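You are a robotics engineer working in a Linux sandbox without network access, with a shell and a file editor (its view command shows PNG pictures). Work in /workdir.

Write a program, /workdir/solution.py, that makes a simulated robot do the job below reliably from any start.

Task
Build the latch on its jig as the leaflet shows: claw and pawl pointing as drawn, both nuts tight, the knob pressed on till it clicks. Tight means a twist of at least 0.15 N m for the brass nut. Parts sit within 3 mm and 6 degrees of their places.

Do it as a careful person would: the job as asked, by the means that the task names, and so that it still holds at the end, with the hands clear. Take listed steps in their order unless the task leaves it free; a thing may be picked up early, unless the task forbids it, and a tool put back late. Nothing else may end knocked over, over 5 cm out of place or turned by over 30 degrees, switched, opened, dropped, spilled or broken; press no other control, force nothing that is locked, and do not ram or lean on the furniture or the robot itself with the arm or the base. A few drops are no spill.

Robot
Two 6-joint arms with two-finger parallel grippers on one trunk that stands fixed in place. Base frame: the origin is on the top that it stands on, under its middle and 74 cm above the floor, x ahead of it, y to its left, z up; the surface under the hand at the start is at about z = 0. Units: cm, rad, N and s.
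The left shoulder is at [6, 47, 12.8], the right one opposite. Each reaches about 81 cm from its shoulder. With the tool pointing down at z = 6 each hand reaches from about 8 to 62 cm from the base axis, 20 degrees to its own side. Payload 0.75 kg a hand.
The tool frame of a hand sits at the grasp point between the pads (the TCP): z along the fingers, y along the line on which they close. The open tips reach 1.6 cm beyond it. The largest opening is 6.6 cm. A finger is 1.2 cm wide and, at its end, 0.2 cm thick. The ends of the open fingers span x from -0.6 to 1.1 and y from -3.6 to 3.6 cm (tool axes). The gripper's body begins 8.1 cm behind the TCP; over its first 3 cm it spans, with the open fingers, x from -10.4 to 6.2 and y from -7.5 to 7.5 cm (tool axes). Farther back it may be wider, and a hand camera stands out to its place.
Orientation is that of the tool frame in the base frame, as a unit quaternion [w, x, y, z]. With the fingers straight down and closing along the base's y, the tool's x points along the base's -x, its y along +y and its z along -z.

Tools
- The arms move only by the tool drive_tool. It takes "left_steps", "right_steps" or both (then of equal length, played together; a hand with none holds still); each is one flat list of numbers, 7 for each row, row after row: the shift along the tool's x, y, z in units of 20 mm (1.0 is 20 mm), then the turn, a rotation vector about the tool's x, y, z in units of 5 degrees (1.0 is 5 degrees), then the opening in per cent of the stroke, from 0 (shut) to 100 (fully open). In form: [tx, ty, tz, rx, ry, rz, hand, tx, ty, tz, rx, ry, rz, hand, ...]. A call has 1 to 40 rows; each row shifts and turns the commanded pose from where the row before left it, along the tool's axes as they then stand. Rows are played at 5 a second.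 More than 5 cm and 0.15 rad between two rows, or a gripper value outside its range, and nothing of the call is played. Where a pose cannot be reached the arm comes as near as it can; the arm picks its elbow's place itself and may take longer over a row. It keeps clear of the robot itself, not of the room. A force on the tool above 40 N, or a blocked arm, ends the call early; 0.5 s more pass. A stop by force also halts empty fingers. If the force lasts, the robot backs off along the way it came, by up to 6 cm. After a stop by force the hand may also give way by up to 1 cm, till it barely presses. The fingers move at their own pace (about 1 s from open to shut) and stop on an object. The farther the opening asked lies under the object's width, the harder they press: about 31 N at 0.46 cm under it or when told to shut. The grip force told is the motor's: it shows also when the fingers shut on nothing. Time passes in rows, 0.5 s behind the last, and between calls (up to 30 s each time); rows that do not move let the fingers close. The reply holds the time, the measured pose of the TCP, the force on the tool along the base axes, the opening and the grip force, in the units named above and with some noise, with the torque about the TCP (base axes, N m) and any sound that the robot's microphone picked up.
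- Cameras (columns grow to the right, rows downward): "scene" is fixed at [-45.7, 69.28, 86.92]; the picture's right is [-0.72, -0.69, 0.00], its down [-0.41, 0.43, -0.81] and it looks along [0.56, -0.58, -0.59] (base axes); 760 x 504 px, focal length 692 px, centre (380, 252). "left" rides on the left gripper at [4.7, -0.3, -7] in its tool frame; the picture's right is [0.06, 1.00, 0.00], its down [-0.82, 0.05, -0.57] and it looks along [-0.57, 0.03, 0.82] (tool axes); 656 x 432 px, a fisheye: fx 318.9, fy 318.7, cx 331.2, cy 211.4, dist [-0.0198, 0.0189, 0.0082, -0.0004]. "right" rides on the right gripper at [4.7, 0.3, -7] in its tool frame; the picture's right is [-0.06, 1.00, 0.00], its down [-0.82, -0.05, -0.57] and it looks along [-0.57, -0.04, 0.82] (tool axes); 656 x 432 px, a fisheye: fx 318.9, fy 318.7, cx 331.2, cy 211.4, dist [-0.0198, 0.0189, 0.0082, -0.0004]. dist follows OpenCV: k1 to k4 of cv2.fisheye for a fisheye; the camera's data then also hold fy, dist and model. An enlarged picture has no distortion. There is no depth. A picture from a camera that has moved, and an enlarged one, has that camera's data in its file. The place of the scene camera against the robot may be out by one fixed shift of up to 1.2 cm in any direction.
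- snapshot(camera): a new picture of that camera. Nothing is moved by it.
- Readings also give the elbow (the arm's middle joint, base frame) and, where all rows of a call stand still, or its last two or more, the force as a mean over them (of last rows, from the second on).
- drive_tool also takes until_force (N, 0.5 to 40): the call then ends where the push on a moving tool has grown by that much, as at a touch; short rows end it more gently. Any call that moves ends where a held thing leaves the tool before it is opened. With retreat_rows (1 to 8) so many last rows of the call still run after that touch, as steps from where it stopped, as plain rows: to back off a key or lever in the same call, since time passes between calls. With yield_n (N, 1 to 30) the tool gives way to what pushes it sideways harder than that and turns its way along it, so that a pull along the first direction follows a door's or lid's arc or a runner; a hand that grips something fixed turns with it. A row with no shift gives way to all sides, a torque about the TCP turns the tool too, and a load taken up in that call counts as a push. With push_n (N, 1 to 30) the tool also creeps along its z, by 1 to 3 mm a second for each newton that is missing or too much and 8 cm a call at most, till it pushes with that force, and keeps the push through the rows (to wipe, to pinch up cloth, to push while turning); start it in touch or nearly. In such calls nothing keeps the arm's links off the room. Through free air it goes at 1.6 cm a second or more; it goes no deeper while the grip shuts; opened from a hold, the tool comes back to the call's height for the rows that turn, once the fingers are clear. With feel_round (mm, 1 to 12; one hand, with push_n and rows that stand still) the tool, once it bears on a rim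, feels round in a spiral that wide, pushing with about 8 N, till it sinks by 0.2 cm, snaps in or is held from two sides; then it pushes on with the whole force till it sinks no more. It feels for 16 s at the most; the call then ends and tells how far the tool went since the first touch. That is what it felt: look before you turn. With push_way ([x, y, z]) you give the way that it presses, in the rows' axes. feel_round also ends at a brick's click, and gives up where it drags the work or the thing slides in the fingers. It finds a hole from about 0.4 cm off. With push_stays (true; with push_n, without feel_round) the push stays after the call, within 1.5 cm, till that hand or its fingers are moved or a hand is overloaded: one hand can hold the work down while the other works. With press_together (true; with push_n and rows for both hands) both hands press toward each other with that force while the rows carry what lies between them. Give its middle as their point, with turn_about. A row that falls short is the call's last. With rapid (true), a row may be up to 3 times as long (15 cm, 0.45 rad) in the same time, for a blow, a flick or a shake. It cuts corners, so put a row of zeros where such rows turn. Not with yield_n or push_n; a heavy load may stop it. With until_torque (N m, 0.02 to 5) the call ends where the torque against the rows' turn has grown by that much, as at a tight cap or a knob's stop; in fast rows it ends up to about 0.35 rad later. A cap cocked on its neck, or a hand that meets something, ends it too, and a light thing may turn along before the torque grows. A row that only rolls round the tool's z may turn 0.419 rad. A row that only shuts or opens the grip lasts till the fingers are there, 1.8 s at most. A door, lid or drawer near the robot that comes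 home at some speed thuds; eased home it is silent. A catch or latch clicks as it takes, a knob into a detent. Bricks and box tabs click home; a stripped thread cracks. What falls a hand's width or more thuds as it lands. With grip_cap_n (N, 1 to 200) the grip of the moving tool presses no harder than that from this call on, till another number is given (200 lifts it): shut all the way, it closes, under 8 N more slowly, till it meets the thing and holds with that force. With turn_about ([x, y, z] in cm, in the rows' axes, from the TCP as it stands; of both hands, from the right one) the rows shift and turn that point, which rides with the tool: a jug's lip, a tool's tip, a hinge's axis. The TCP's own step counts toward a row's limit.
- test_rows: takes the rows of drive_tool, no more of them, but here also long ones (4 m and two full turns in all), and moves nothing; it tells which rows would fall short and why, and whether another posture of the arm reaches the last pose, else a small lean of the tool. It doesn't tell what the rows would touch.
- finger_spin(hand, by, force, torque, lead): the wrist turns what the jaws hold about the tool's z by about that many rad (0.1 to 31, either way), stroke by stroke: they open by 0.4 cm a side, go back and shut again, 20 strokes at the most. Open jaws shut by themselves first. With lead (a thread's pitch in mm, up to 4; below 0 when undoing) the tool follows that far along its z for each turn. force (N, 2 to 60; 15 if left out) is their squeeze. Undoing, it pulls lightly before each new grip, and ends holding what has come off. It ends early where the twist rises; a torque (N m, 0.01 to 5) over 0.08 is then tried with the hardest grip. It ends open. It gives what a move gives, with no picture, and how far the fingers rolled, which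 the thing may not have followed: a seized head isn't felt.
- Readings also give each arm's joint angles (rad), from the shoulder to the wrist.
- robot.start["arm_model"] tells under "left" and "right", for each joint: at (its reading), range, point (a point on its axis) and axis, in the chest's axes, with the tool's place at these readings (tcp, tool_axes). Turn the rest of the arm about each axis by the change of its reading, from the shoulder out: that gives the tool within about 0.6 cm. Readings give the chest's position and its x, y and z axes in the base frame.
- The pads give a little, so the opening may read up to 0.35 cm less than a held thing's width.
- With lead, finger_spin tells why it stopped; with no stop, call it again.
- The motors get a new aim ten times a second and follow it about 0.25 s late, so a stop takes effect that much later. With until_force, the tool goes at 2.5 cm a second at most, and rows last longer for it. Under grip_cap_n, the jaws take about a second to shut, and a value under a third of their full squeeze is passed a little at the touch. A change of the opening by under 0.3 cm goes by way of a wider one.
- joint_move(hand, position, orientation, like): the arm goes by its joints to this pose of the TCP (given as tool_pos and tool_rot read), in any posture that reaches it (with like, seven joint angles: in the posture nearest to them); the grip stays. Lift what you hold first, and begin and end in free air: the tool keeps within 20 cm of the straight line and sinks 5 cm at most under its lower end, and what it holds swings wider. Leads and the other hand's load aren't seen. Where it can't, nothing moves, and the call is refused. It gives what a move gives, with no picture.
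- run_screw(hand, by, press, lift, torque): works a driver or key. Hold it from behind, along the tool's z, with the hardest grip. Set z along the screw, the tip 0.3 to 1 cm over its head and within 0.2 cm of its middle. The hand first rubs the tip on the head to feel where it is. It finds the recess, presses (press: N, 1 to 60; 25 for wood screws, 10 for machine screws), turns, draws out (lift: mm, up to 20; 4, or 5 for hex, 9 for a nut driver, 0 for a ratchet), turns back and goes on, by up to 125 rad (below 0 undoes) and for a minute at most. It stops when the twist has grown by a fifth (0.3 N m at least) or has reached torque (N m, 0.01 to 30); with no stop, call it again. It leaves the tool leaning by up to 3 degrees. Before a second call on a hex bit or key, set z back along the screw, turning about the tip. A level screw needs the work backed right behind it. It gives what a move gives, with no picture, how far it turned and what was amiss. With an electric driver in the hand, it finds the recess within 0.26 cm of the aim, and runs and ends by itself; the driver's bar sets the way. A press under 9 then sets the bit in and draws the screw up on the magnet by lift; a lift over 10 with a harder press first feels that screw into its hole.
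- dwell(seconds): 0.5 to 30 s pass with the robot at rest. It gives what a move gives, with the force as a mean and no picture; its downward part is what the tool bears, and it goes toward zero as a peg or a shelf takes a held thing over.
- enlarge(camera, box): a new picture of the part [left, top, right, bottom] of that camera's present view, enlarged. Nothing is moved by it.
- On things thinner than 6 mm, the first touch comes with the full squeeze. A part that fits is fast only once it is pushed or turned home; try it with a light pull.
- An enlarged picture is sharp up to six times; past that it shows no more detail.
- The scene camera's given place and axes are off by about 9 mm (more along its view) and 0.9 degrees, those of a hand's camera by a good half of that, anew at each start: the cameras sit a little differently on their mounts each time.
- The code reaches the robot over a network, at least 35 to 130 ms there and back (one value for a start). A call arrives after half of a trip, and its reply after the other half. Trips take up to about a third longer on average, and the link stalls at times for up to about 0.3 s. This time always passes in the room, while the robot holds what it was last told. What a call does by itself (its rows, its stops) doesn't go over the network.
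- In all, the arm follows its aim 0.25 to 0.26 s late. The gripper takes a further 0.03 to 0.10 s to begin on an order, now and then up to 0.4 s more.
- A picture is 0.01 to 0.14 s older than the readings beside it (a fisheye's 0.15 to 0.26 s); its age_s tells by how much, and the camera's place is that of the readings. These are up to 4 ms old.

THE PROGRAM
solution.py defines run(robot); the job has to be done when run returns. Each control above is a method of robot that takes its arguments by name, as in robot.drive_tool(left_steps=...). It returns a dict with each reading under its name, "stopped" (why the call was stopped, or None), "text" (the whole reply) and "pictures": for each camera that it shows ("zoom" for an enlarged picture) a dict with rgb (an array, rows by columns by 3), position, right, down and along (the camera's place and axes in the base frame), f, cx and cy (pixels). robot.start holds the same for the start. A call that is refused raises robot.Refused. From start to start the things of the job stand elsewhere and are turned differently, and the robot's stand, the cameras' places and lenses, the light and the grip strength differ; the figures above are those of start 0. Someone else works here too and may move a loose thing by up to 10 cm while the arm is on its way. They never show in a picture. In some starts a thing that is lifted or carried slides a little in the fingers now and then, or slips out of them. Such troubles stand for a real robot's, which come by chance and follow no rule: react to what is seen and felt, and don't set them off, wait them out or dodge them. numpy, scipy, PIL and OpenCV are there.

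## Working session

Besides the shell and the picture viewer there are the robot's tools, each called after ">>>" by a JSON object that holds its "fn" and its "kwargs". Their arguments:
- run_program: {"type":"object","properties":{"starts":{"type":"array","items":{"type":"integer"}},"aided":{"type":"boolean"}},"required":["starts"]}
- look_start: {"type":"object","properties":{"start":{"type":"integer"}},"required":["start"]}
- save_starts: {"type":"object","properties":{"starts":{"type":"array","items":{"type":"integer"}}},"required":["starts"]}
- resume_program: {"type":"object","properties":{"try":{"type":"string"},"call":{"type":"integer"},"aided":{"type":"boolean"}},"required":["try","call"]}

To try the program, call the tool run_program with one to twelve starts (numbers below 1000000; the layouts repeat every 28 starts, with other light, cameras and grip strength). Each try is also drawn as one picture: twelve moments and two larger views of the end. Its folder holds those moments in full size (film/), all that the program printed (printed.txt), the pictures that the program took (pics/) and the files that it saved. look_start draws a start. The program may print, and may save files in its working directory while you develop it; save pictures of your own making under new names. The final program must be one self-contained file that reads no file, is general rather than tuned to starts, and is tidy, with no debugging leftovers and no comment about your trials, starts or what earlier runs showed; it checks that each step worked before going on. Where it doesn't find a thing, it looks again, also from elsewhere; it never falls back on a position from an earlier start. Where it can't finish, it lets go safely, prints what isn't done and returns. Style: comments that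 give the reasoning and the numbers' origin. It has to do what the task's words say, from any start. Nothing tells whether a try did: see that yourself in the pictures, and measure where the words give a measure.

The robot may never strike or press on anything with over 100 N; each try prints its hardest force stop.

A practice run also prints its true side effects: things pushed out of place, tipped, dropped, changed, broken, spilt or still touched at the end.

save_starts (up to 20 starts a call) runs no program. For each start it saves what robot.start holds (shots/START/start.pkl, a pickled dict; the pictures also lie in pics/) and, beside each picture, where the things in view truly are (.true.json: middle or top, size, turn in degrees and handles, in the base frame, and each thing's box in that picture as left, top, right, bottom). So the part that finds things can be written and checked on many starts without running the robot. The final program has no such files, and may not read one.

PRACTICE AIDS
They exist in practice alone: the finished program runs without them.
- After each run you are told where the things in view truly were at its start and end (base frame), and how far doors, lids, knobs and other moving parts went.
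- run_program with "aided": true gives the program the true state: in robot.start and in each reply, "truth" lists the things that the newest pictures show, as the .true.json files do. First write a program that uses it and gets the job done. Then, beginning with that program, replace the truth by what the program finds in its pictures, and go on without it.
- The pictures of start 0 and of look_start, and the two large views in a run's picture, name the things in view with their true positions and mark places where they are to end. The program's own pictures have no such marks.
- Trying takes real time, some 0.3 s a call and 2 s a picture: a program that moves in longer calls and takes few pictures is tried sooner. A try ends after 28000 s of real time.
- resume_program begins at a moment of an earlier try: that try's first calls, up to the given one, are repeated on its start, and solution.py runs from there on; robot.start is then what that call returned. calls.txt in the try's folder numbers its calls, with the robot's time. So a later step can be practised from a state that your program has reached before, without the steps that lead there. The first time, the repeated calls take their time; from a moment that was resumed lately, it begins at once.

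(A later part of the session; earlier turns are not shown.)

```bash
cd /workdir; cat src/d_arm.py src/f_room.py
```

```text
# ----------------------------------------------------------------------------------------------
# The arms. Joint angles are in rad and always as read; poses of the tool are true ones.
# ----------------------------------------------------------------------------------------------
JOINTS = [0, 1, 3, 4, 5, 6]  # the third of the seven listed joints does not exist on these arms
DOWN = pose(R=np.diag([-1.0, 1.0, -1.0]))  # fingers straight down, closing along the base's y
STROKE = 66.0
# Usable ranges: inside the true ones, and away from the stretched elbow and the straight wrist.
LOWEST, HIGHEST = np.array([-2.2, -1.3, 0.5, -2.0, 0.35, -2.95]), np.array([2.2, 1.2, 3.0, 2.0, 2.1, 2.95])
# Measured from aims and readings of each joint: where it rests against its aim and how much farther
# friction holds it back (in rad, and in rad per N m of weight), and its stiffness (N mm per rad).
SAG = np.array([(0, -6, 6, 0, 1, 0), (0, 3.6, 0, 7.5, 2, 0)]) / 1000
FRICTION = np.array([(2.7, 3, 5, 3, 3, 3), (0, 1.3, 0, 0, 0, 0)]) / 1000
STIFFNESS = np.array([100, 120, 100, 25, 25, 25]) * 1000
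# The hand as balls in the tool's frame (x, y, z, radius): rail, motor, wrist and the two cameras.
HAND = np.array([(0, 50, -96, 34), (0, -50, -96, 34), (0, 0, -100, 40), (0, 0, -150, 45), (0, 0, -200, 45),
                 (47, 0, -80, 17), (-45, 0, -135, 25), (-77, 0, -112, 36)], float)


class Trouble(Exception):
    """Something did not go as planned; the step may be tried again."""


class Stopped(Trouble):
    """The robot ended a move early."""


class Arm:
    """One arm: its joints, how far their readings are off, and where it has been told to be."""

    def __init__(self, robot, side):
        self.robot, self.side = robot, side
        model = robot.start['arm_model'][side]
        at, axes = np.array(model['at'])[JOINTS], np.array(model['axis'])[JOINTS]
        points = np.vstack([np.array(model['point'])[JOINTS], model['tcp']]) * 10
        self.shoulder = points[1] + np.array(robot.start['chest position']) * 10
        upper, fore, tool = np.diff(points[[1, 2, 4, 6]], axis=0)
        self.upper, self.fore, self.tool = np.linalg.norm([upper, fore, tool], axis=1)
        self.bend = math.atan2(upper @ cross(axes[1], UP), upper[2]) - at[1]  # the upper arm's lean at zero
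        self.sign = np.sign([axes[0][2], 1, 1, axes[3] @ fore, 1, axes[5] @ tool])
        # Offsets of the six joints, their give under weight, and the twist of the camera on its mount.
        self.errors = np.zeros(18)
        self.load = None
        self.read(robot.start)
        self.lens = robot.start['pictures'][side]
        self.camera_mount = inv(self.told) @ camera_pose(self.lens)
        self.lag, self.grip = np.zeros(6), 100.0
        self.forget_aim()

    # --- Geometry

    def frames(self, q):
        """The frames of the six joints, each with z along its link, and that of the tool."""
        a = np.degrees(q * self.sign)
        waist = shift(*self.shoulder) @ turn('z', a[0])
        upper = waist @ turn('y', a[1] + math.degrees(self.bend))
        fore = upper @ shift(0, 0, self.upper) @ turn('y', a[2] - math.degrees(self.bend))
        rolled = fore @ shift(0, 0, self.fore) @ turn('z', a[3])
        wrist = rolled @ turn('y', a[4])
        hand = wrist @ turn('z', a[5])
        return waist, upper, fore, rolled, wrist, hand, hand @ shift(0, 0, self.tool)

    def screws(self, q):
        """The twist, in the base frame, of a unit turn of each joint, as columns."""
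        frames = self.frames(q)
        axes = np.array([T[:3, k] for T, k in zip(frames, (2, 1, 1, 2, 1, 2))]) * self.sign[:, None]
        return np.c_[cross([T[:3, 3] for T in frames[:6]], axes), axes].T

    def torques(self, q, point, force):
        """The joints' torques (N mm) of a force at a point of the hand."""
        return self.screws(q).T @ np.r_[force, cross(point, force)]

    def weight_torques(self, q):
        """Roughly what the arm's own weight, some 15 N at the hand, asks of each joint (N m)."""
        return self.torques(q, apply(self.frames(q)[6], (0, 0, -130)), -15 * UP) / 1000

    def offsets(self, q):
        return self.errors[:6] + self.errors[6:12] * self.weight_torques(q)

    def pose_at(self, q):
        return self.frames(q + self.offsets(q))[6]

    def elbow_angles(self, out, up):
        """Shoulder and elbow for a wrist that far out from the shoulder and above it, or None."""
        cosine = (out ** 2 + up ** 2 - self.upper ** 2 - self.fore ** 2) / (2 * self.upper * self.fore)
        if abs(cosine) > 1:
            return None
        fold = math.acos(cosine)
        lean = math.atan2(out, up) - math.atan2(self.fore * math.sin(fold), self.upper + self.fore * cosine)
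        return lean - self.bend, fold + self.bend

    def inverse(self, T):
        """The joint angles of the plain chain for a pose, elbow up, or None."""
        x, y, z = T[:3, 3] - self.tool * T[:3, 2] - self.shoulder
        waist, angles = math.atan2(y, x), self.elbow_angles(math.hypot(x, y), z)
        if angles is None:
            return None
        R = (turn('z', math.degrees(waist)) @ turn('y', math.degrees(sum(angles)))).T @ T
        wrist = math.atan2(R[1, 2], R[0, 2]), math.acos(np.clip(R[2, 2], -1, 1)), math.atan2(R[2, 1], -R[2, 0])
        return np.r_[waist, angles, wrist] * self.sign

    def joints_for(self, T, slack=0.0):
        """The readings at which the tool truly is at T, or None if they are not usable."""
        q = self.inverse(T)
        if q is None:
            return None
        q = q - self.offsets(q)
        return q if (q > LOWEST - slack).all() and (q < HIGHEST + slack).all() else None

    def between(self, start, end, mm=30.0, rad=0.12):
        """Postures from start (left out) to end; the wrist's radius and height change evenly, so it never dips."""
        def polar(q):
            x, y, z = self.frames(q)[4][:3, 3] - self.shoulder
            return np.array([q[0], math.hypot(x, y), z, q[3], q[1] + q[2] + q[4], q[5]])

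        a, b = polar(start), polar(end)
        change = np.abs(b - a)
        angles = change[3] + change[4]
        travel = math.hypot(change[0] * max(a[1], b[1]), change[1], change[2]) + self.tool * angles
        count = max(math.ceil(travel / mm), math.ceil((change[0] + angles + change[5]) / rad), 1)
        path = []
        for waist, out, up, roll, pitch, spin in np.linspace(a, b, count + 1)[1:]:
            lean, fold = self.elbow_angles(out, up)
            path.append(np.array([waist, lean, fold, roll, pitch - lean - fold, spin]))
        return path

    def tucked(self, waist, spin=0.0):
        """A posture with the hand drawn in and pointing down, some 18 cm over the table."""
        lean, fold = self.elbow_angles(260, 265)
        return np.array([waist, lean, fold, 0, math.pi - lean - fold - 0.15, spin])

    def line(self, T, mm, start=None):
        """Postures along the straight way to a pose."""
        start = self.pose_at(self.wanted) if start is None else start
        path = [self.joints_for(step, slack=0.09) for step in blend(start, T, mm)]
        if any(q is None for q in path):
            raise Trouble(f'the {self.side} hand cannot reach along its way')
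        return path

    def balls(self, q, opening):
        """Links, hand and the roots of the fingers as balls in the base frame; the links come first."""
        frames = self.frames(q + self.errors[:6])
        links = [np.r_[apply(frames[k], (0, 0, z)), r] for k, r in ((1, 45), (2, 38)) for z in (70, 140, 210, 280)]
        hand = np.vstack([HAND] + [(3, side * (opening / 2 + 15), -52, 30) for side in (1, -1)])
        return np.vstack([links, np.c_[apply(frames[6], hand[:, :3]), hand[:, 3]]]), frames[6]

    def foot(self):
        """The arm's foot as balls, from its plate up to the shoulder."""
        x, y, z = self.shoulder
        return np.vstack([np.c_[circle(x, y, 92, 16), np.zeros(16), np.full(16, 16)], (x, y, 40, 75), (x, y, z, 60)])

    # --- Readings

    def read(self, reply):
        w, x, y, z = reply[self.side + '_tool_rot']
        self.told = pose(np.array(reply[self.side + '_tool_pos']) * 10, Rotation.from_quat([x, y, z, w]).as_matrix())
        # The pose is told more finely than the angles, so these are worked out from it.
        listed, q = np.array(reply[self.side + '_joint angles'])[JOINTS], self.inverse(self.told)
        self.q = q if q is not None and np.abs(q - listed).max() < 0.03 else listed
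        self.opening = reply[self.side + '_opening'] * 10
        self.force = np.array(reply[self.side + '_wrist_force'])

    @property
    def T(self):
        return self.pose_at(self.q)

    def camera(self, told):
        """The true pose of the camera, from the one that a picture tells."""
        return self.T @ inv(self.frames(self.q)[6]) @ told @ untwist(self.errors[12:])

    def slopes(self):
        """The tool's twist in the base frame for a unit change of each joint's offset and give."""
        screws = self.screws(self.q + self.offsets(self.q))
        return np.c_[screws, screws * self.weight_torques(self.q)]

    def nudge(self, change):
        self.errors += change

    # --- Moves

    def call(self, control, **arguments):
        """Run one of the robot's controls. After a stop, the aim that the motors hold is no longer known."""
        reply = getattr(self.robot, control)(**arguments)
        self.read(reply)
        if reply['stopped']:
            self.forget_aim()
        return reply

    def forget_aim(self):
        self.wanted, self.heading, self.aim_known = self.q, np.zeros(6), False
        self.aim = self.aim_for(self.q)

    def aim_for(self, q, push=0.0):
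        """The aim that leads each joint by its sag and, in the way that it turns, by its friction.

        A push (N, downwards) is asked of the joints by their stiffness: an aim that just lay lower
        would also swing the soft wrist, and shove the work sideways.
        """
        weight = self.weight_torques(q)
        lead = self.heading * (FRICTION[0] + FRICTION[1] * np.abs(weight)) - SAG[0] - SAG[1] * weight - self.lag
        return q + lead + self.torques(q, self.frames(q)[6][:3, 3], -push * UP) / STIFFNESS

    def restate_aim(self):
        """Rows are steps from the last aim; a joint move on the spot says outright where that is."""
        aim = self.aim
        T = self.frames(aim)[6]
        x, y, z, w = Rotation.from_matrix(T[:3, :3]).as_quat().tolist()
        reply = self.call('joint_move', hand=self.side, position=(T[:3, 3] / 10).tolist(), orientation=[w, x, y, z],
                          like=np.insert(aim, 2, 0).tolist())
        self.aim_known = not reply['stopped']

    def rows(self, start, end):
        """The rows from one aim to another, each within the drive's limits of 5 cm and 0.15 rad."""
        step = twist(inv(self.frames(start)[6]) @ self.frames(end)[6])
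        pieces = max(1, math.ceil(np.linalg.norm(step[:3]) / 48), math.ceil(np.linalg.norm(step[3:]) / 0.145))
        stops = [self.frames(aim)[6] for aim in np.linspace(start, end, pieces + 1)]
        steps = [twist(inv(before) @ after) for before, after in itertools.pairwise(stops)]
        return [[*step[:3] / 20, *np.degrees(step[3:]) / 5, self.grip] for step in steps]

    def permitted(self, T):
        """Whether the robot's own guard, which keeps wide of its foot and its mast, lets the tool go there."""
        to_foot = (self.shoulder - T[:3, 3]) * (1, 1, 0)
        if np.linalg.norm(to_foot) > 280 and np.linalg.norm(T[:2, 3]) > 200:
            return True
        q = self.joints_for(shift(*4 * unit(to_foot)) @ T, slack=0.09)
        if q is None:
            return False
        step = twist(inv(self.frames(self.aim)[6]) @ self.frames(q)[6])
        row = [*step[:3] / 20, *np.degrees(step[3:]) / 5, self.grip]
        return 'no clear posture' not in self.robot.test_rows(**{self.side + '_steps': np.ravel(row).tolist()})['text']

    def follow(self, path, push=0.0, rest=0):
        """Lead the joints through these postures, one a row, then stand for `rest` rows."""
        if not self.aim_known:
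            self.restate_aim()
        rows = []
        for q in path:
            self.heading = np.clip(self.heading + 2 * (q - self.wanted) / FRICTION[0], -1, 1)
            self.wanted, before, self.aim = q, self.aim, self.aim_for(q, push)
            rows += self.rows(before, self.aim)
        rows += self.rows(self.aim, self.aim) * rest
        for first in range(0, len(rows), 40):
            reply = self.call('drive_tool', **{self.side + '_steps': np.ravel(rows[first:first + 40]).tolist()})
            if reply['stopped']:
                raise Stopped(reply['stopped'])
            if 'out of reach' in reply['text']:
                self.forget_aim()
                raise Trouble(f'the {self.side} arm fell short')
        return reply

    def learn_lag(self, gain):
        """In free air, what is left between the readings and the wanted posture is more lag."""
        self.lag = np.clip(self.lag + gain * (self.q - self.wanted), -0.05, 0.05)

    def set_opening(self, mm):
        self.grip = float(np.clip(100 * mm / STROKE, 0, 100))
        return self.follow([], rest=3)


# ----------------------------------------------------------------------------------------------
# Moving and looking about without touching anything.
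# ----------------------------------------------------------------------------------------------
MAST = np.array([(0, 0, 35, 62)] + [(0, 0, z, 42) for z in range(90, 700, 40)], float)  # balls
WALL = 690.0  # the arms stay in front of this x


def finger_gap(points, inner, outer):
    """The least distance of balls (in the tool's frame) from fingers that sweep between two openings."""
    x, y, z, radius = points.T
    back = TIP - z  # the wedges thicken and widen by these slopes towards the palm
    planes = [z - TIP - 0.8, -60 - z, 0.94 * (-1.2 - 0.36 * back - x), 0.97 * (x - 8.8 - 0.3 * back),
              inner / 2 - np.abs(y), 0.92 * (np.abs(y) - outer / 2 - 1.6 - 0.43 * back)]
    return (np.max(planes, axis=0) - radius).min()


class Room:
    """The arms and all things found so far."""

    def __init__(self, robot):
        self.robot = robot
        self.arms = [Arm(robot, 'left'), Arm(robot, 'right')]
        self.filter = Filter(self.arms)
        self.things = []

    def other(self, arm):
        return self.arms[arm is self.arms[0]]

    def obstacles(self, arm, ignore=(), parked=False):
        """All that this arm must not touch, as balls; the other arm is taken as it stands, or as parked."""
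        other = self.other(arm)
        own = np.vstack([other.foot(), other.balls(other.tucked(0) if parked else other.q, STROKE)[0]])
        things = [apply(thing.T, thing.dots) for thing in self.things if thing not in ignore and thing is not arm.load]
        return np.vstack([MAST, own + [0, 0, 0, 10]] + [np.insert(dots, 3, 0, axis=1) for dots in things])

    @staticmethod
    def gap(arm, q, obstacles, inner, outer):
        """How far the arm stays from everything. The fingers may pass closer than the rest of it."""
        balls, T = arm.balls(q, outer)
        hand, foot = balls[8:], arm.foot()
        body = min((cdist(balls[:, :3], obstacles[:, :3]) - balls[:, 3:] - obstacles[:, 3]).min(),
                   (cdist(hand[:, :3], foot[:, :3]) - hand[:, 3:] - foot[:, 3]).min(),
                   (balls[:, 2] - balls[:, 3]).min(), WALL - (balls[:, 0] + balls[:, 3]).max())
        folded = cdist(hand[5:8, :3], balls[5:7, :3]).min() - 60  # the cameras against the forearm
        fingers = finger_gap(np.c_[apply(inv(T), obstacles[:, :3]), obstacles[:, 3]], inner, outer)
        return min(body - 3, 3 * folded, fingers)

    def gap_under_way(self, arm, q, obstacles):
        T = arm.pose_at(q)
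        gap = min(self.gap(arm, q, obstacles, 0, arm.opening), apply(T, (0, 0, TIP))[2] - 20)
        if arm.load:
            dots = apply(T @ arm.load.local, arm.load.dots)
            gap = min(gap, dots[:, 2].min(), (cdist(dots, obstacles[:, :3]) - obstacles[:, 3]).min())
        return gap

    def route(self, arm, goal):
        """The most direct way to a posture that keeps 2 cm clear, or as clear as its ends are."""
        obstacles, start = self.obstacles(arm), arm.wanted
        wanted = min([20.0] + [self.gap_under_way(arm, q, obstacles) - 1.5 for q in (start, goal)])

        def detours(q):
            lifted = [arm.joints_for(raised(arm.pose_at(q), mm), slack=0.05) for mm in (30, 70, 130)]
            return [[]] + [[up] for up in lifted if up is not None] + [
                [up for up in lifted[:1] if up is not None] + [arm.tucked(q[0], q[5])]]

        paths = []
        for out, back in itertools.product(detours(start), detours(goal)):
            stops = [start] + out + back[::-1] + [goal]
            paths.append([q for pair in itertools.pairwise(stops) for q in arm.between(*pair)])
        best_gap, best = 0.0, None
        for path in sorted(paths, key=len):
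            gap = math.inf
            for a, b in itertools.pairwise([start] + path):
                gap = min(gap, *(self.gap_under_way(arm, q, obstacles) for q in ((a + b) / 2, b)))
                if gap <= min(best_gap, wanted):
                    break
            if gap > wanted:
                return path
            if gap > best_gap:
                best_gap, best = gap, path
        if best is None:
            raise Trouble(f'the {arm.side} hand has no free way')
        return best

    def travel(self, arm, goal):
        """Go to a posture through free air, with the other arm out of the way."""
        other = self.other(arm)
        if np.abs(other.wanted - other.tucked(0)).max() > 0.1 and np.abs(goal - arm.tucked(0)).max() > 0.1:
            self.park(other)
        for attempts_left in (2, 1, 0):
            try:
                arm.follow(self.route(arm, goal), rest=2)
                return arm.learn_lag(0.4)
            except Stopped:
                # The joints' friction alone can read as a force, so the move gets another go.
                if not attempts_left:
                    raise

    def park(self, arm):
        self.travel(arm, arm.tucked(0))

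    # --- Looking

    def viewpoint(self, arm, point, distance, slants=(20, 10, 30, 40), bearings=range(0, 360, 20)):
        """The nearest free posture whose camera looks at the point, slanting from the vertical by so much."""
        obstacles = self.obstacles(arm, parked=True)
        for slant in slants:
            postures = []
            for bearing in bearings:
                camera = shift(*point) @ turn('z', bearing - 90) @ turn('x', 180 + slant) @ shift(0, 0, -distance)
                postures.append(arm.joints_for(camera @ turn('z', 180) @ inv(arm.camera_mount)))
            for q in sorted((q for q in postures if q is not None), key=lambda q: np.linalg.norm(q - arm.wanted)):
                if self.gap_under_way(arm, q, obstacles) > 25:
                    return q
        return None

    def picture(self, arm, point, radius):
        """An enlarged picture of what lies within that radius of the point."""
        lens, size = arm.lens, np.array(arm.lens['rgb'].shape[1::-1])
        x, y, z = apply(inv(arm.T @ arm.camera_mount @ untwist(arm.errors[12:])), point)
        # In a fisheye the distance from the centre is the focal length times the angle.
        centre = (lens['cx'], lens['cy']) + lens['f'] * math.atan2(math.hypot(x, y), z) * unit(np.array([x, y]))
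        half = int(np.clip(lens['f'] * math.atan2(radius, math.hypot(x, y, z)), 55, 190))
        centre = np.clip(centre, half + 1, size - half - 1).astype(int)
        reply = self.robot.enlarge(camera=arm.side, box=np.r_[centre - half, centre + half].tolist())
        return self.filter.begin_view(arm, reply['pictures']['zoom'])

    def in_front(self, arm):
        """All that may hide something in this arm's pictures."""
        return self.things + [Body(fingers_shape(arm.opening, slack=0.7), arm.T)]

    def see(self, arm, view, thing, least=0.55):
        return self.filter.observe(arm, view, thing, self.in_front(arm), least)

    def see_fingers(self, arm):
        """The open fingers show how the camera sits on its mount."""
        fingers = Thing('fingers', fingers_shape(arm.opening))
        self.filter.put(fingers, arm, np.eye(4), 0.2, 0.2)
        return self.filter.observe(arm, self.picture(arm, apply(arm.T, (4, 0, 0)), 50), fingers, least=0.75)
```

```bash
cd /workdir; cat src/g_find.py src/h_plan.py
```

```text
# ----------------------------------------------------------------------------------------------
# Finding the things: patches of the right colour say where to try a shape, its edges say whether it is there.
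# ----------------------------------------------------------------------------------------------
class Kind(NamedTuple):
    colour: str
    count: int
    period: float = 360.0  # the turn after which it looks the same; 0 if it is round
    propped: bool = False  # it may lie on a rest, or lean on one


KINDS = {  # each before those that it may lie on
    'jig': Kind('grey', 1), 'bracket': Kind('grey', 1, propped=True), 'strap': Kind('blue', 1, 180, True),
    'bracket rest': Kind('grey', 1, 180), 'pawl': Kind('grey', 1), 'claw': Kind('brass', 1),
    'bolt': Kind('grey', 2, 60), 'nut': Kind('brass', 2, 0), 'knob': Kind('red', 1, 0),
}
TABLE = (20, 640, -620, 520)  # x from, to, y from, to: all of it that the arms can reach


def turns(kind, step):
    period = KINDS[kind].period
    return np.arange(0, period, step) if period else [0.0]


def lying_doubt(kind, mm, degrees):
    """How well a thing on the table is known: its place and turn by so much, its height and lean by its kind."""
    height, lean = (5.0, 6.0) if KINDS[kind].propped else (0.1, 0.15)
    return (mm, mm, height), (lean, lean, degrees if KINDS[kind].period else 0.1)


def fills(view, body, colour, blind):
    """Whether the body's visible outline holds its colour, with little more of that round it."""
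    scale = view.scale(apply(body.T, body.shape.middle()))
    outline, mask = view.silhouette(body), view.colours()[colour][~blind]
    inside, round_it = outline[~blind], (grown(outline, 4 * scale) & ~grown(outline, 1.5 * scale))[~blind]
    return (inside.sum() > 0.3 * outline.sum() and mask[inside].mean() > 0.5
            and mask[round_it].sum() < 0.3 * round_it.sum())


class Finder(Room):
    def known(self, kind):
        return [thing for thing in self.things if thing.kind == kind]

    def missing(self, kinds):
        return [kind for kind in kinds if len(self.known(kind)) < KINDS[kind].count]

    def add(self, kind, T, mm, degrees):
        thing = Thing(kind)
        self.filter.put(thing, None, T, mm, degrees)
        self.things.append(thing)
        return thing

    def blind(self, arm, view, bodies):
        """The pixels that show these bodies, the robot, or nothing of the table."""
        mask = np.zeros(view.size[::-1], np.uint8)
        other = self.other(arm)
        for ball in np.vstack([MAST, arm.foot(), other.foot(), other.balls(other.q, STROKE)[0]]):
            point = apply(inv(view.T), ball[:3])
            if point[2] > 1.5 * ball[3] and view.inside(view.pixels(point), -600):
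                cv2.circle(mask, view.pixels(point).astype(int).tolist(), int(view.f * ball[3] / point[2]), 1, -1)
        x, y, _ = view.on_level(np.indices(view.size).T).transpose(2, 0, 1)
        mask = (mask > 0) | (x < TABLE[0] - 40) | (x > TABLE[1] + 40) | (y < TABLE[2] - 40) | (y > TABLE[3] + 40)
        for foot in self.arms:
            mask |= np.hypot(x - foot.shoulder[0], y - foot.shoulder[1]) < 115
        for body in bodies:
            mask |= grown(view.silhouette(body), 20 if body.shape is SHAPES['leaflet'] else 5)
        return mask

    def try_patch(self, arm, view, kind, pixels, blind):
        """Fit the kind's shape to a patch; returns its pose, or None if it is something else."""
        shape, others = SHAPES[kind], self.in_front(arm)
        height = shape.middle()[2] + REST_HEIGHT / 2 * KINDS[kind].propped
        centre = view.on_level(pixels.mean(0), height)
        guesses = [shift(*centre) @ turn('z', angle) @ shift(*-shape.middle())
                   for angle in turns(kind, np.clip(400 / shape.radius(), 5, 15))]
        if not 0.3 < len(pixels) / max(view.silhouette(Body(shape, guesses[0])).sum(), 1) < 3.5:
            return None
        doubt = spread(guesses[0], shape.middle(), (10, 10, 0.01), 1)
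        traces = []
        for _, T in likeliest(view, shape, guesses, doubt, 0.7 * shape.radius() * view.scale(centre), others)[:4]:
            # The camera's own place may be out, so even what lies flat gets some freedom.
            mm, degrees = np.hypot(lying_doubt(kind, 3, 4), [[self.unsure(arm)], [self.unsure(arm) / 5]])
            traces.append(fit(view, Body(shape, T), T, spread(T, shape.middle(), mm, degrees), others, 9))
        best = max(traces, key=Trace.support)
        # The less of it there is to see, the better that has to fit.
        convincing = best.shown > 0.45 and best.support() > 0.55 + 0.45 * (1 - best.shown)
        if convincing and fills(view, best.body, KINDS[kind].colour, blind):
            return best.body.T
        return None

    def unsure(self, arm):
        """How far (mm) this arm's picture of the table may be out."""
        J = (adjoint(inv(pose(arm.T[:3, 3] * (1, 1, 0)))) @ self.filter.slopes(arm))[:3]
        return math.sqrt(np.trace(J @ self.filter.P @ J.T) / 3)

    def recognise(self, arm, view, kinds):
        """Add the things of these kinds that the picture shows and that are not known yet."""
        blind = self.blind(arm, view, self.in_front(arm))
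        for kind in self.missing(kinds):
            mask = (view.colours()[KINDS[kind].colour] & ~blind).astype(np.uint8)
            count, labels, stats, _ = cv2.connectedComponentsWithStats(cv2.morphologyEx(mask, cv2.MORPH_OPEN, None))
            for label in np.flatnonzero(stats[1:, cv2.CC_STAT_AREA] > 80) + 1:
                T = self.try_patch(arm, view, kind, np.argwhere(labels == label)[:, ::-1], blind)
                if T is None:
                    continue
                if not KINDS[kind].propped:
                    middle = SHAPES[kind].middle()
                    place = view.on_level(view.project(apply(T, middle)), middle[2])
                    T = shift(*place) @ turn('z', yaw_of(T)) @ shift(*-middle)
                thing = self.add(kind, T, *lying_doubt(kind, 3 + 2 * self.unsure(arm), 3 + self.unsure(arm) / 4))
                if not self.see(arm, view, thing):
                    self.things.remove(thing)
                elif kind == 'strap' and not self.known('strap rest'):  # all but hidden under it
                    self.add('strap rest', shift(*thing.T[:2, 3], 0) @ turn('z', yaw_of(thing.T)), 1, 1)
                blind = self.blind(arm, view, self.in_front(arm))
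                if not self.missing([kind]):
                    break

    def survey(self, kinds, near, afresh=False):
        """Look over the table, outwards from that point, till these kinds are all there."""
        x0, x1, y0, y1 = TABLE
        cells = np.insert(np.mgrid[x0 + 30:x1 - 50:40, y0 + 50:y1 - 100:40].reshape(2, -1).T, 2, 0.0, axis=1)
        for x, y, radius in [(0, 0, 70)] + [(*arm.shoulder[:2], 120) for arm in self.arms]:
            cells = cells[np.hypot(cells[:, 0] - x, cells[:, 1] - y) > radius]
        for leaflet in self.known('leaflet'):
            x, y, _ = apply(inv(leaflet.T), cells).T
            cells = cells[(np.abs(x) > 220) | (y < -15)]
        while len(cells) and self.missing(kinds):
            distances = cdist(cells, cells)
            best = ((distances < 150).sum(1) - np.linalg.norm(cells - near, axis=1) / 15).argmax()
            unseen = distances[best] > 70
            for arm in self.arms[::1 if cells[best, 1] > -20 else -1]:
                posture = self.viewpoint(arm, cells[best], *((330, (35, 25, 45)) if afresh else (400, (10, 20, 30))))
                if posture is not None:
                    self.travel(arm, posture)
                    view = self.picture(arm, cells[best], 200)
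                    for jig in self.known('jig'):
                        self.see(arm, view, jig)
                    self.recognise(arm, view, KINDS if self.known('leaflet') else kinds)
                    # A place counts as seen if a part there would not be cut by the fingers or the picture's rim.
                    margin = 35 * view.scale(cells[best])
                    covered = grown(view.silhouette(Body(fingers_shape(arm.opening), arm.T)), margin)
                    pixels = view.project(cells)
                    x, y = np.clip(pixels, 0, view.size - 1).astype(int).T
                    unseen &= ~view.inside(pixels, margin) | covered[y, x]
                    break
            cells = cells[unseen]

    def learn_arm(self, arm, jig):
        """Pictures of the jig from three sides tell this arm's errors apart."""
        x, y, _ = jig.middle() - arm.shoulder
        facing, seen = math.degrees(math.atan2(y, x)), 0
        for distance, side in ((320, 0), (230, -45), (230, 45), (260, 0), (260, -25), (260, 25)):
            posture = self.viewpoint(arm, jig.middle(), distance, (30, 40, 20), facing + side + np.array([-15, 0, 15]))
            if posture is not None:
                self.travel(arm, posture)
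                seen += self.see(arm, self.picture(arm, jig.middle(), 100), jig, least=0.65)
            if seen == 3:
                return
        if seen < 2:
            raise Trouble(f'the {arm.side} hand cannot make out the jig')

    def find_leaflet(self, leaflet):
        """The leaflet matters as an obstacle only, so it is fitted on its own, whole in one picture."""
        guess, shape = leaflet.T, leaflet.shape
        doubt = spread(guess, (0, 0, 0), (20, 40, 1), (0.7, 0.7, 3))
        for arm in self.arms[::1 if guess[1, 3] > -30 else -1]:
            posture = self.viewpoint(arm, leaflet.middle(), 400, (55, 45, 65), range(-50, 51, 10))
            if posture is not None:
                self.travel(arm, posture)
                view = self.picture(arm, leaflet.middle(), 300)
                trace = locate(view, shape, guess, doubt, self.in_front(arm)[-1:])
                if trace.support() > 0.7:
                    leaflet.local = trace.body.T
                    return

    def get_bearings(self):
        for arm in self.arms[::-1]:
            self.park(arm)
            if not self.see_fingers(arm):
                self.travel(arm, arm.tucked(0.4))
                self.see_fingers(arm)
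        for afresh in (False, True):
            self.survey(['jig'], near=(330, 0, 0), afresh=afresh)
        if not self.known('jig'):
            raise Trouble('the jig is not to be found')
        jig = self.known('jig')[0]
        leaflet = self.add('leaflet', jig.T @ shift(0, 125, 0), 1, 1)  # it stands behind the jig
        self.learn_arm(self.arms[0], jig)
        self.learn_arm(self.arms[1], jig)
        self.find_leaflet(leaflet)
        self.survey([kind for kind in KINDS if kind != 'bracket rest'], near=jig.middle())
        return jig


# ----------------------------------------------------------------------------------------------
# Choosing a hand and a grip that suit both where a part lies and where it goes.
# ----------------------------------------------------------------------------------------------
STANDOFF = 45.0  # the hand comes in and leaves along its own axis over this distance
SPARE = 12.0     # the fingers open this much wider than the part


class Grip(NamedTuple):
    T: np.ndarray  # the tool's pose in the part's frame
    width: float
    cost: float


class Plan(NamedTuple):
    cost: float
    arm: Arm
    grip: Grip
    goal: np.ndarray


def pinches(face, low, width, angles, pitches=(0, 10, 20, 30, 40, -10, -20, -30)):
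    """Grips from above a frame of the part, with the fingertips down at that height in it.

    At angle 0 they close along the frame's y. A negative pitch brings the camera down towards the work.
    """
    grips = []
    for angle, pitch in itertools.product(angles, pitches):
        G = turn('z', angle) @ turn('y', pitch) @ DOWN
        x, y, _ = apply(G, (3.8, 0, TIP - 3))  # the middle of the pads' ends
        lowest = apply(G, [(-1.2, 0, TIP), (8.8, 0, TIP)])[:, 2].min()
        grips.append(Grip(face @ shift(-x, -y, low - lowest) @ G, width, (pitch / (30 if pitch > 0 else 20)) ** 2))
    return grips


def coaxial(low, width):
    """Grips whose axis is that of a round part, to turn it or to press it."""
    return [Grip(shift(0, 0, low + TIP) @ turn('z', angle) @ DOWN, width, 0.0) for angle in range(0, 360, 15)]


GRIPS = {
    'bolt': pinches(np.eye(4), HEAD + 2.5, 10.8, range(0, 360, 15)),
    'bracket': pinches(FLANGE @ turn('x', -90) @ shift(-2.5, -1.2, 0), 5.5, 2.4, (0, 180)),
    'pawl': pinches(shift(-9, 15, 0), 1.2, 20.5, (-54, 126)),
    'claw': pinches(shift(0.5, -22, 0), 1.2, 33.8, (-95.4, 84.6)),
    'strap': pinches(np.eye(4), -2.0, 19.0, (0, 180)),
    'nut': pinches(np.eye(4), 4.0, 20.1, range(0, 360, 15)),
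    'knob': pinches(np.eye(4), 14.0, 18.0, range(0, 360, 15)),
}
FITTING_GRIPS = GRIPS | {'nut': coaxial(7.5, 20.1)}
# How high over its place a part is before it can be moved sideways, and the fingers once they have left it.
RISE = {'bolt': 35.0, 'bracket': 39.0, 'pawl': 36.0, 'claw': 36.0, 'strap': 28.0, 'nut': 22.0, 'knob': 22.0}


class Planner(Finder):
    def effort(self, arm, T, grip, obstacles, rise):
        """How awkward it is to hold a part that is at T, to lift it and to leave it; inf if that cannot be."""
        tool = T @ grip.T
        postures = []
        for P in (raised(tool, rise), tool @ shift(0, 0, -rise), tool):
            postures.append(arm.joints_for(P))
            if postures[-1] is None:
                return math.inf
        obstacles = obstacles[np.linalg.norm(obstacles[:, :3] - tool[:3, 3], axis=1) < 350]
        gap = min(self.gap(arm, q, obstacles, grip.width, grip.width + SPARE) for q in postures)
        if gap < 0 or np.abs(np.diff(postures, axis=0)).max() > 1:
            return math.inf
        to_limits = np.minimum(postures - LOWEST, HIGHEST - postures).min(0)
        # A stretched arm sags and sticks more.
        return 3 / (gap + 1) + 8 * (np.maximum(0.3 - to_limits, 0) ** 2).sum() + max(1.2 - postures[-1][2], 0)

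    def plan(self, thing, T, goals, grips, arms=None):
        """The best way to take the thing from T to one of the goals, which are (cost, pose) pairs, or None."""
        best = Plan(math.inf, None, None, None)
        for arm in arms or self.arms:
            obstacles = self.obstacles(arm, ignore=[thing], parked=True)
            for grip in sorted(grips, key=lambda grip: grip.cost):
                if grip.cost >= best.cost:
                    break
                pick = grip.cost + self.effort(arm, T, grip, obstacles, STANDOFF)
                for cost, goal in goals:
                    if pick + cost < best.cost:
                        cost += pick + self.effort(arm, goal, grip, obstacles, RISE[thing.kind])
                        tools = [P @ grip.T @ shift(0, 0, -back) for P in (T, goal) for back in (0, STANDOFF)]
                        if cost < best.cost and all(arm.permitted(tool) for tool in tools):
                            best = Plan(cost, arm, grip, goal)
        return best if best.arm else None

    def free_spots(self, thing):
        """Places for the thing's middle with room for the fingers round it, the handiest for both arms first."""
        spots = np.insert(np.mgrid[130:460:25, -300:301:25].reshape(2, -1).T, 2, 0.0, axis=1)
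        balls = np.vstack([self.obstacles(arm, ignore=[thing], parked=True) for arm in self.arms])
        balls = balls[balls[:, 2] - balls[:, 3] < 60]
        room = (cdist(spots[:, :2], balls[:, :2]) - balls[:, 3]).min(1) - thing.shape.radius()
        for jig in self.known('jig'):
            room[np.linalg.norm(spots - jig.T[:3, 3], axis=1) < 90] = 0
        reach = cdist(spots, [arm.shoulder for arm in self.arms]).max(1)
        order = np.argsort(reach - 4 * np.minimum(room, 45))
        return spots[order][room[order] > 15]

    def plan_relay(self, thing, goals):
        """A first move to a free place on the table, from where the thing can be taken to one of the goals."""
        best, found, middle = None, 0, thing.shape.middle() * (1, 1, 0)
        for spot in self.free_spots(thing)[:90:3]:
            poses = [shift(*spot) @ turn('z', angle) @ shift(*-middle) for angle in turns(thing.kind, 45)]
            onward = [(self.plan(thing, T, goals, FITTING_GRIPS[thing.kind]), T) for T in poses]
            stops = [(plan.cost, T @ turn('z', angle)) for plan, T in onward if plan for angle in twins(thing.kind, 60)]
            plan = self.plan(thing, thing.T, stops, GRIPS[thing.kind]) if stops else None
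            if plan:
                best, found = min(best or plan, plan, key=lambda plan: plan.cost), found + 1
            if found == 3:
                break
        return best


def twins(kind, step=15):
    """The turns about its own axis that leave a part as it was."""
    return np.arange(0, 360, KINDS[kind].period or step)
```

```bash
cd /workdir; cat src/i_hands.py src/j_job.py dev/log.py dev/exp6.py dev/mv.py dev/sv.py; free -m; ls runs | tail -20; du -sh runs; df -h /workdir | tail -1
```

```text
# ----------------------------------------------------------------------------------------------
# Taking parts up and setting them down.
# ----------------------------------------------------------------------------------------------
FINGERTIPS = [(3.8, y, TIP) for y in (-15, 15)]


class Missing(Trouble):
    """A part is not where it was believed to be."""


def apart(A, B, points):
    """How far each of these points of a body lies, at pose A, from where it lies at pose B."""
    return apply(A, points) - apply(B, points)


class Hands(Planner):
    def look(self, arm, thing, around=(), radius=None):
        """One picture of the thing and of what is around it; says whether the thing was made out."""
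        view = self.picture(arm, thing.middle(), radius or thing.shape.radius() + 20)
        for other in around:
            self.see(arm, view, other, least=0.6)
        return self.see(arm, view, thing), view

    @staticmethod
    def creep(arm, T, distances, away=UP):
        """Near a pose by way of these distances from it, correcting the aim at each.

        Friction swallows a small step back, but joints that keep turning one way follow any correction.
        """
        for mm in distances:
            arm.follow(arm.line(shift(*mm * away) @ T, 4), rest=1)
            note('creep', mm, apart(arm.T, shift(*mm * away) @ T, FINGERTIPS).mean(0))
            arm.learn_lag(0.5)

    def refind(self, arm, thing):
        """Look at a part that lies loose, allowing that it has been moved a little."""
        self.filter.loosen(thing, *lying_doubt(thing.kind, 2, 3))
        seen, view = self.look(arm, thing, radius=thing.shape.radius() + 25)
        if not seen:
            self.filter.loosen(thing, *lying_doubt(thing.kind, 6, 8))
            if not self.see(arm, view, thing, least=0.65):
                raise Missing(f'the {thing.kind} is not where it was')

    def pick(self, thing, arm, grip):
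        self.travel(arm, arm.joints_for(thing.T @ grip.T @ shift(0, 0, -STANDOFF), slack=0.05))
        arm.set_opening(grip.width + SPARE)
        before = thing.T
        self.refind(arm, thing)
        note('refound', np.abs(apart(thing.T @ grip.T, before @ grip.T, FINGERTIPS)).max())
        away = -(thing.T @ grip.T)[:3, 2]
        # The last look is from just over the part, so that the arm's errors have no way left to change.
        self.creep(arm, thing.T @ grip.T, (28, 20), away)
        self.filter.loosen(thing, 0.2, 0.3)
        if not self.look(arm, thing)[0]:
            raise Missing(f'the {thing.kind} is not where it was')
        self.creep(arm, thing.T @ grip.T, (13, 8, 4), away)
        arm.follow(arm.line(thing.T @ grip.T, 2), rest=1)
        arm.set_opening(0)
        note('grip', thing.kind, arm.opening, grip.width, twist(inv(thing.T @ grip.T) @ arm.T))
        self.filter.hand_over(thing, arm)
        arm.load = thing
        self.filter.loosen(thing, (0.5, 1.0, 0.5), 2.0)
        arm.follow(arm.line(raised(arm.T, STANDOFF), 6), rest=2)
        self.check_load(arm)

    def check_load(self, arm, around=()):
        """See how the part sits in the fingers: it may have slid."""
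        thing = arm.load
        before = thing.local
        self.filter.loosen(thing, 0.4, 1.0)
        seen, view = self.look(arm, thing, around, radius=max(thing.shape.radius() + 15, 70 * bool(around)))
        if not seen:
            self.filter.loosen(thing, (4, 1, 4), (4, 12, 4))
            seen = self.see(arm, view, thing)
        note('load', thing.kind, arm.opening, apart(thing.local, before, thing.shape.middle()),
             np.degrees(twist(thing.local @ inv(before))[3:]))
        if not seen:
            raise Missing(f'the {thing.kind} is no longer in the hand')

    def let_go(self, arm, holder, width, rise):
        thing = arm.load
        arm.set_opening(width + SPARE)
        arm.load = None
        self.filter.hand_over(thing, holder)
        arm.follow(arm.line(arm.T @ shift(0, 0, -rise), 6), rest=2)

    def set_down(self, arm, T, width):
        """Put what the hand holds on the table at T."""
        thing = arm.load
        self.travel(arm, arm.joints_for(raised(T, RISE[thing.kind]) @ inv(thing.local), slack=0.09))
        self.check_load(arm)
        self.creep(arm, T @ inv(thing.local), (14, 8, 4))
        arm.follow(arm.line(raised(T, -0.5) @ inv(thing.local), 2), rest=2)
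        self.let_go(arm, None, width, RISE[thing.kind])
        self.filter.put(thing, None, T, *lying_doubt(thing.kind, 3, 4))
        self.refind(arm, thing)


# ----------------------------------------------------------------------------------------------
# The latch, in the leaflet's order.
# ----------------------------------------------------------------------------------------------
BOLT_TIPS = POCKET_FLOOR + BOLT_LENGTH
LEVER_LEVEL = JIG_TOP + SHEET


class Step(NamedTuple):
    name: str
    kind: str
    seat: np.ndarray  # the part's place on the jig
    entry: float      # how far over its place it meets the pocket or the pins
    pins: tuple = ()  # the steps that put in what it goes over
    drop: float = 0.0  # it is let go this far over its place


def seat(x, y, z, degrees=0.0):
    return shift(x, y, z) @ turn('z', degrees)


STEPS = [
    Step('left bolt', 'bolt', seat(*PIVOTS[0], POCKET_FLOOR), JIG_TOP - POCKET_FLOOR),
    Step('right bolt', 'bolt', seat(*PIVOTS[1], POCKET_FLOOR), JIG_TOP - POCKET_FLOOR),
    Step('bracket', 'bracket', seat(0, 0, JIG_TOP), BOLT_TIPS - JIG_TOP, ('left bolt', 'right bolt')),
    Step('pawl', 'pawl', seat(*PIVOTS[0], LEVER_LEVEL, -0.8), BOLT_TIPS - LEVER_LEVEL, ('left bolt',)),
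    Step('claw', 'claw', seat(*PIVOTS[1], LEVER_LEVEL), BOLT_TIPS - LEVER_LEVEL, ('right bolt',)),
    Step('strap', 'strap', seat(0, 0, LEVER_LEVEL + LEVER, 5.87), BOLT_TIPS - LEVER_LEVEL - LEVER,
         ('left bolt', 'right bolt'), drop=3.0),
    Step('left nut', 'nut', seat(*PIVOTS[0], LEVER_LEVEL + LEVER + STRAP), 13.3, ('left bolt',)),
    Step('right nut', 'nut', seat(*PIVOTS[1], LEVER_LEVEL + LEVER + STRAP), 13.3, ('right bolt',)),
    Step('knob', 'knob', seat(*PIVOTS[0] + PIN, LEVER_LEVEL + LEVER), PIN_TOP - LEVER, ('pawl',)),
]
# The middles of each part's holes (of a bolt's head), and how far off they may be as they go down.
HOLES = {kind: [(0, 0, 0)] for kind in GRIPS} | {
    'bracket': np.insert(PIVOTS, 2, 0, axis=1), 'strap': [(-34.2, 0, 0), (34.2, 0, 0)]}
CATCH = {'bolt': 0.5, 'bracket': 1.2, 'pawl': 1.0, 'claw': 1.0, 'strap': 0.7, 'nut': 0.5, 'knob': 0.5}


class Builder(Hands):
    def __init__(self, robot):
        super().__init__(robot)
        self.jig, self.fitted = None, {}

    def place_of(self, step):
        """The part's place on the jig, going by where the tips of its pins are seen to be."""
        pins = [self.fitted[name] for name in step.pins]
        tips = np.array([apply(pin.local, (*PIN, PIN_TOP) if pin.kind == 'pawl' else (0, 0, BOLT_LENGTH)) for pin in pins])
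        if not pins:
            return step.seat
        degrees = yaw_of(step.seat)
        if len(pins) == 2:
            degrees += math.degrees(math.atan2(*(tips[1] - tips[0])[1::-1]) - math.atan2(*PIVOTS[1][::-1]))
        return seat(*tips.mean(0)[:2], step.seat[2, 3], degrees)

    def goals(self, step):
        """The poses in which the part may be let go, with their costs."""
        place = self.jig.T @ raised(self.place_of(step), step.drop)
        goals = [(0.0, place @ turn('z', angle)) for angle in twins(step.kind)]
        if step.kind == 'bracket':
            # Its flange leans the hand towards the leaflet; tipping it forwards gives the hand room.
            goals += [(degrees / 6, raised(place, 6) @ turn('x', degrees)) for degrees in (6, 12)]
        return goals

    def loose(self, kind):
        return [thing for thing in self.known(kind) if thing not in self.fitted.values()]

    def fetch(self, step):
        """Take up a part for this step, by way of a free place on the table if no one grip will do."""
        for _ in range(3):
            if not self.loose(step.kind):
                self.survey([step.kind], near=self.jig.middle())
            things = self.loose(step.kind)
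            plans = [(self.plan(thing, thing.T, self.goals(step), FITTING_GRIPS[step.kind]), thing) for thing in things]
            direct = [pair for pair in plans if pair[0]]
            if direct:
                plan, thing = min(direct, key=lambda pair: pair[0].cost)
                note('PLAN', step.name, plan.arm.side, plan.cost, plan.grip.cost, tilt_of(plan.goal))
                self.pick(thing, plan.arm, plan.grip)
                return plan
            plan = self.plan_relay(things[0], self.goals(step))
            if not plan:
                raise Trouble(f'no grip is free for the {step.kind}')
            note('RELAY', step.name, plan.arm.side, plan.cost, plan.grip.cost, plan.goal[:3, 3])
            self.pick(things[0], plan.arm, plan.grip)
            self.set_down(plan.arm, plan.goal, plan.grip.width)

    def line_up(self, step, plan, offset=(0, 0)):
        """Bring the part to just over its pocket or pins.

        Returns the tool's pose for the part at its goal, and how far over that the part meets them.
        """
        arm, thing = plan.arm, plan.arm.load
        variant = inv(self.jig.T @ self.place_of(step)) @ plan.goal
        entry = step.entry - variant[2, 3]
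        around = [self.jig] + [self.fitted[name] for name in step.pins]

        def tool():
            return shift(*offset, 0) @ self.jig.T @ self.place_of(step) @ variant @ inv(thing.local)

        for _ in range(4):
            self.travel(arm, arm.joints_for(raised(tool(), entry + 12), slack=0.09))
            self.check_load(arm, around)
            self.creep(arm, raised(tool(), entry), (9, 7))
            self.check_load(arm, around)
            for mm in (5, 3.5, 2.5, 1.5):
                self.creep(arm, raised(tool(), entry), [mm])
                miss = apart(arm.T @ thing.local, tool() @ thing.local, HOLES[step.kind])[:, :2]
                note('miss', np.linalg.norm(miss, axis=1))
                if mm < 3 and np.linalg.norm(miss, axis=1).max() < CATCH[step.kind]:
                    return tool(), entry
        return tool(), entry

    def insert(self, step, plan):
        arm, thing = plan.arm, plan.arm.load
        for offset in [(0, 0), (0, 0), *circle(0, 0, 1.0, 4, 45)]:
            tool, entry = self.line_up(step, plan, offset)
            for height in np.r_[np.linspace(entry - 5.5, 0, math.ceil((entry - 5.5) / 6) + 1)]:
                arm.follow(arm.line(raised(tool, height), 2.5), rest=1)
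                behind = apart(arm.T, raised(tool, height), FINGERTIPS)[:, 2].mean()
                note('down', height, apart(arm.T, raised(tool, height), FINGERTIPS).mean(0), arm.force)
                if behind > 3:
                    break
                arm.learn_lag(0.3)
            arm.follow(arm.line(raised(tool, height + max(behind, 0)), 4), rest=1)
            self.check_load(arm, [self.jig])
            heights = apply(thing.local, HOLES[step.kind]) @ (inv(self.jig.T) @ arm.T)[2, :3] + (inv(self.jig.T) @ arm.T)[2, 3] - step.seat[2, 3]
            note('heights', heights)
            if heights.max() < step.entry - 3.5:
                return
            arm.follow(arm.line(raised(tool, entry + 12), 5))
        raise Trouble(f'the {step.name} does not go in')

    def fit(self, step):
        plan = self.fetch(step)
        arm, thing = plan.arm, plan.arm.load
        self.insert(step, plan)
        note('before release', twist(inv(self.jig.T @ step.seat) @ thing.T) * [1, 1, 1, 57.3, 57.3, 57.3])
        self.let_go(arm, self.jig, plan.grip.width, RISE[step.kind])
        angle = min(twins(step.kind), key=lambda a: abs(wrap(yaw_of(thing.local) - yaw_of(step.seat) - a)))
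        self.filter.put(thing, self.jig, self.place_of(step) @ turn('z', angle), (1, 1, 1.5), (2, 2, 3))
        self.fitted[step.name] = thing
        seen, _ = self.look(arm, thing, [self.jig], 80)
        note('FITTED', step.name, seen, twist(inv(step.seat @ turn('z', angle)) @ thing.local) * [1, 1, 1, 57.3, 57.3, 57.3])


# ---- dev tail
import pickle, time, os
np.set_printoptions(precision=2, suppress=True, linewidth=170)
DEV = dict(n=0, last=None, robot=None, clock=0, truth=None)
def say(*a):
    with open('log.txt', 'a') as f: print('%5.0f' % DEV['clock'], *a, file=f)
def overlay(view, traces, name):
    im = view.rgb.copy()
    for t in traces:
        if not len(t.points): continue
        at, _ = t.place()
        good = (np.clip(2.5*t.strength,0,1)*(np.abs(t.misses()) < max(1.1, 0.3*t.scale)) > .5) if hasattr(t,'strength') else np.zeros(len(at),bool)
        for p, g in zip(at, good): cv2.circle(im, (int(p[0]*16), int(p[1]*16)), 10, (0,255,0) if g else (255,0,255), -1, cv2.LINE_AA, 4)
    cv2.imwrite(name, im[..., ::-1], [cv2.IMWRITE_JPEG_QUALITY, 88])
_locate = locate
def locate(view, shape, expected, cov, others=()):
    t = _locate(view, shape, expected, cov, others)
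    DEV['last'] = (t, t.support(), surprise(expected, t.body.T, cov), apply(t.body.T, shape.middle()) - apply(expected, shape.middle()), np.degrees(twist(t.body.T @ inv(expected))[3:]))
    DEV['frozen'] = (inv(view.T) @ t.body.T)
    return t
_observe = Filter.observe
def observe(self, arm, view, thing, others=(), least=0.55):
    ok = _observe(self, arm, view, thing, others, least)
    t, sup, sur, d, r = DEV['last']
    if t.shown < .05: return ok
    if ok:
        t = Trace(view, Body(thing.shape, thing.T), [o for o in others if o is not thing])
        if len(t.points): t.search(2.5)
    else: t.body.T = view.T @ DEV['frozen']
    if not hasattr(view, 'no'): DEV['n'] += 1; view.no = DEV['n']; view.traces = []
    view.traces.append((t, inv(view.T) @ t.body.T))
    for tt, Z in view.traces: tt.body.T = view.T @ Z
    if DEV.get('save', True): overlay(view, [x[0] for x in view.traces], 'v%03d.jpg' % view.no)
    say('  v%d %s %s %s sup %.2f shown %.2f sur %.0f' % (view.no, arm.side[0], thing.kind, 'ok' if ok else 'NO', sup, t.shown, sur), d, r, 'post %.2f' % t.support() if ok else '')
    return ok
Filter.observe = observe
_call = Arm.call
def call(self, control, **kw):
    r = _call(self, control, **kw); DEV['clock'] = r['clock']; DEV['calls'] = DEV.get('calls', 0) + 1; DEV['reply'] = r
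    if r['stopped'] or control not in ('drive_tool', 'joint_move') or 'click' in r['text'] or 'thud' in r['text'] or 'sound' in r['text'] or 'short' in r['text']: say('  !', control, r['stopped'], '|', ' / '.join(l for l in r['text'].split('\n') if not l.startswith(('left_', 'right_', 'chest', 'clock')))[:400])
    return r
Arm.call = call

_follow = Arm.follow
MOVES = []
def follow(self, path, push=0.0, rest=0):
    r = _follow(self, path, push, rest)
    if len(path): MOVES.append(dict(side=self.side, aim=self.aim, q=self.q, wanted=self.wanted, heading=self.heading, push=push, w=self.weight_torques(self.q), force=self.force, load=self.load and self.load.kind, n=len(path), clock=r['clock']))
    return r
Arm.follow = follow

def dump(room, name):
    pickle.dump(dict(things=[(t.kind, t.T) for t in room.things], errors={a.side: a.errors for a in room.arms}, q={a.side: a.q for a in room.arms}), open(name, 'wb'))

def note(*a): say(*[('%.2f' % x if isinstance(x, float) else x) for x in a])
class Counting:
    def __init__(self, robot): self._r = robot; self.start = robot.start; self.n = 0
    def __getattr__(self, name):
        if name == 'Refused': return self._r.Refused
        f = getattr(self._r, name)
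        def g(**kw):
            self.n += 1
            return f(**kw)
        return g
class _P(pickle.Pickler):
    def persistent_id(self, o):
        if isinstance(o, Counting): return 'robot'
        if isinstance(o, type) and globals().get(o.__name__) is o and o.__module__ == Thing.__module__: return 'class ' + o.__name__
        for k, v in SHAPES.items():
            if o is v: return 'shape ' + k
def checkpoint(room, name):
    say('CHECKPOINT', name, 'call', room.robot.n)
    with open('cp_%s.pkl' % name.replace(' ', '_'), 'wb') as f: _P(f).dump((room, room.robot.n))
def restore(path, robot):
    class U(pickle.Unpickler):
        def persistent_load(self, pid):
            return robot if pid == 'robot' else globals()[pid[6:]] if pid.startswith('class') else SHAPES[pid[6:]]
    room, n = U(open(path, 'rb')).load(); robot.n = n
    return room
def run(robot):
    import traceback
    b = Builder(Counting(robot))
    try:
        b.jig = b.get_bearings()
        checkpoint(b, 'bearings')
        for step in STEPS[:6]:
            b.fit(step)
            checkpoint(b, step.name)
    except Exception as e:
        say(traceback.format_exc()); print(repr(e))
    pickle.dump(MOVES, open('moves.pkl', 'wb'))
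import sys,glob,cv2; sys.path.insert(0,'/workdir/dev'); from u import mont
# mv.py run-folder size cols numbers...
d=sys.argv[1]; size=int(sys.argv[2]); cols=int(sys.argv[3]); ims=[]
ns=[]
for a in sys.argv[4:]:
    if '-' in a: x,y=map(int,a.split('-')); ns+=range(x,y+1)
    else: ns.append(int(a))
for n in ns:
    im=cv2.imread(f'/workdir/runs/{d}/v%03d.jpg'%n)
    if im is None: continue
    im=im[...,::-1].copy(); k=size/max(im.shape[:2]); im=cv2.resize(im,None,fx=k,fy=k,interpolation=cv2.INTER_AREA if k<1 else cv2.INTER_CUBIC); cv2.putText(im,str(n),(5,22),0,.7,(255,255,0),2); ims.append(im)
mont(ims,'/workdir/view/a.png',cols,gamma=.8)
import pickle,types,sys,glob,time,json
sys.path.insert(0,'/workdir/dev'); from u import mont
exec(''.join(open(f).read() for f in sorted(glob.glob('/workdir/src/[a-z]_*.py'))))
np.set_printoptions(precision=2,suppress=True,linewidth=170)
def mkview(d):
    v=View.__new__(View); v.rgb=d['rgb']; v.f=d['f']; v.centre=d['centre']; v.told=d['told']; v.T=d['T']; v.size=np.array(v.rgb.shape[1::-1]); v.cache={}; return v
def load(s):
    return pickle.load(open(glob.glob(f'/workdir/runs/01[012]_start{s}/survey.pkl')[-1],'rb'))
STARTS=(2,3,4,5,7,9,10,13,14,20,21,23)
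NAMES={'latch bracket':'bracket','pivot bolt':'bolt','forked claw':'claw','latch pawl':'pawl','cover strap':'strap','brass nut':'nut','release knob':'knob'}
def truth(s):
    th={}
    for c in ('scene','left','right'):
        for t in json.load(open(f'/workdir/shots/{s%28}/pics/000_{c}.true.json'))['things']: th[(t['name'],tuple(t['centre']))]=t
    return [(NAMES.get(t['name'],t['name']),np.array(t['centre'])*10,t['yaw'],t['tilt']) for t in th.values()]
               total        used        free      shared  buff/cache   available
Mem:            3987         361        3511          13         352        3625
Swap:              0           0           0
012_start0
012_start11
012_start12
012_start15
012_start17
012_start26
012_start6
012_start8
013_start12
013_start6
014_start6
015_start6
015_start7
015_start9
016_start10
016_start12
016_start17
016_start26
016_start3
016_start6
879M	runs
/dev/vda        252G  2.5G   79G   4% /
```

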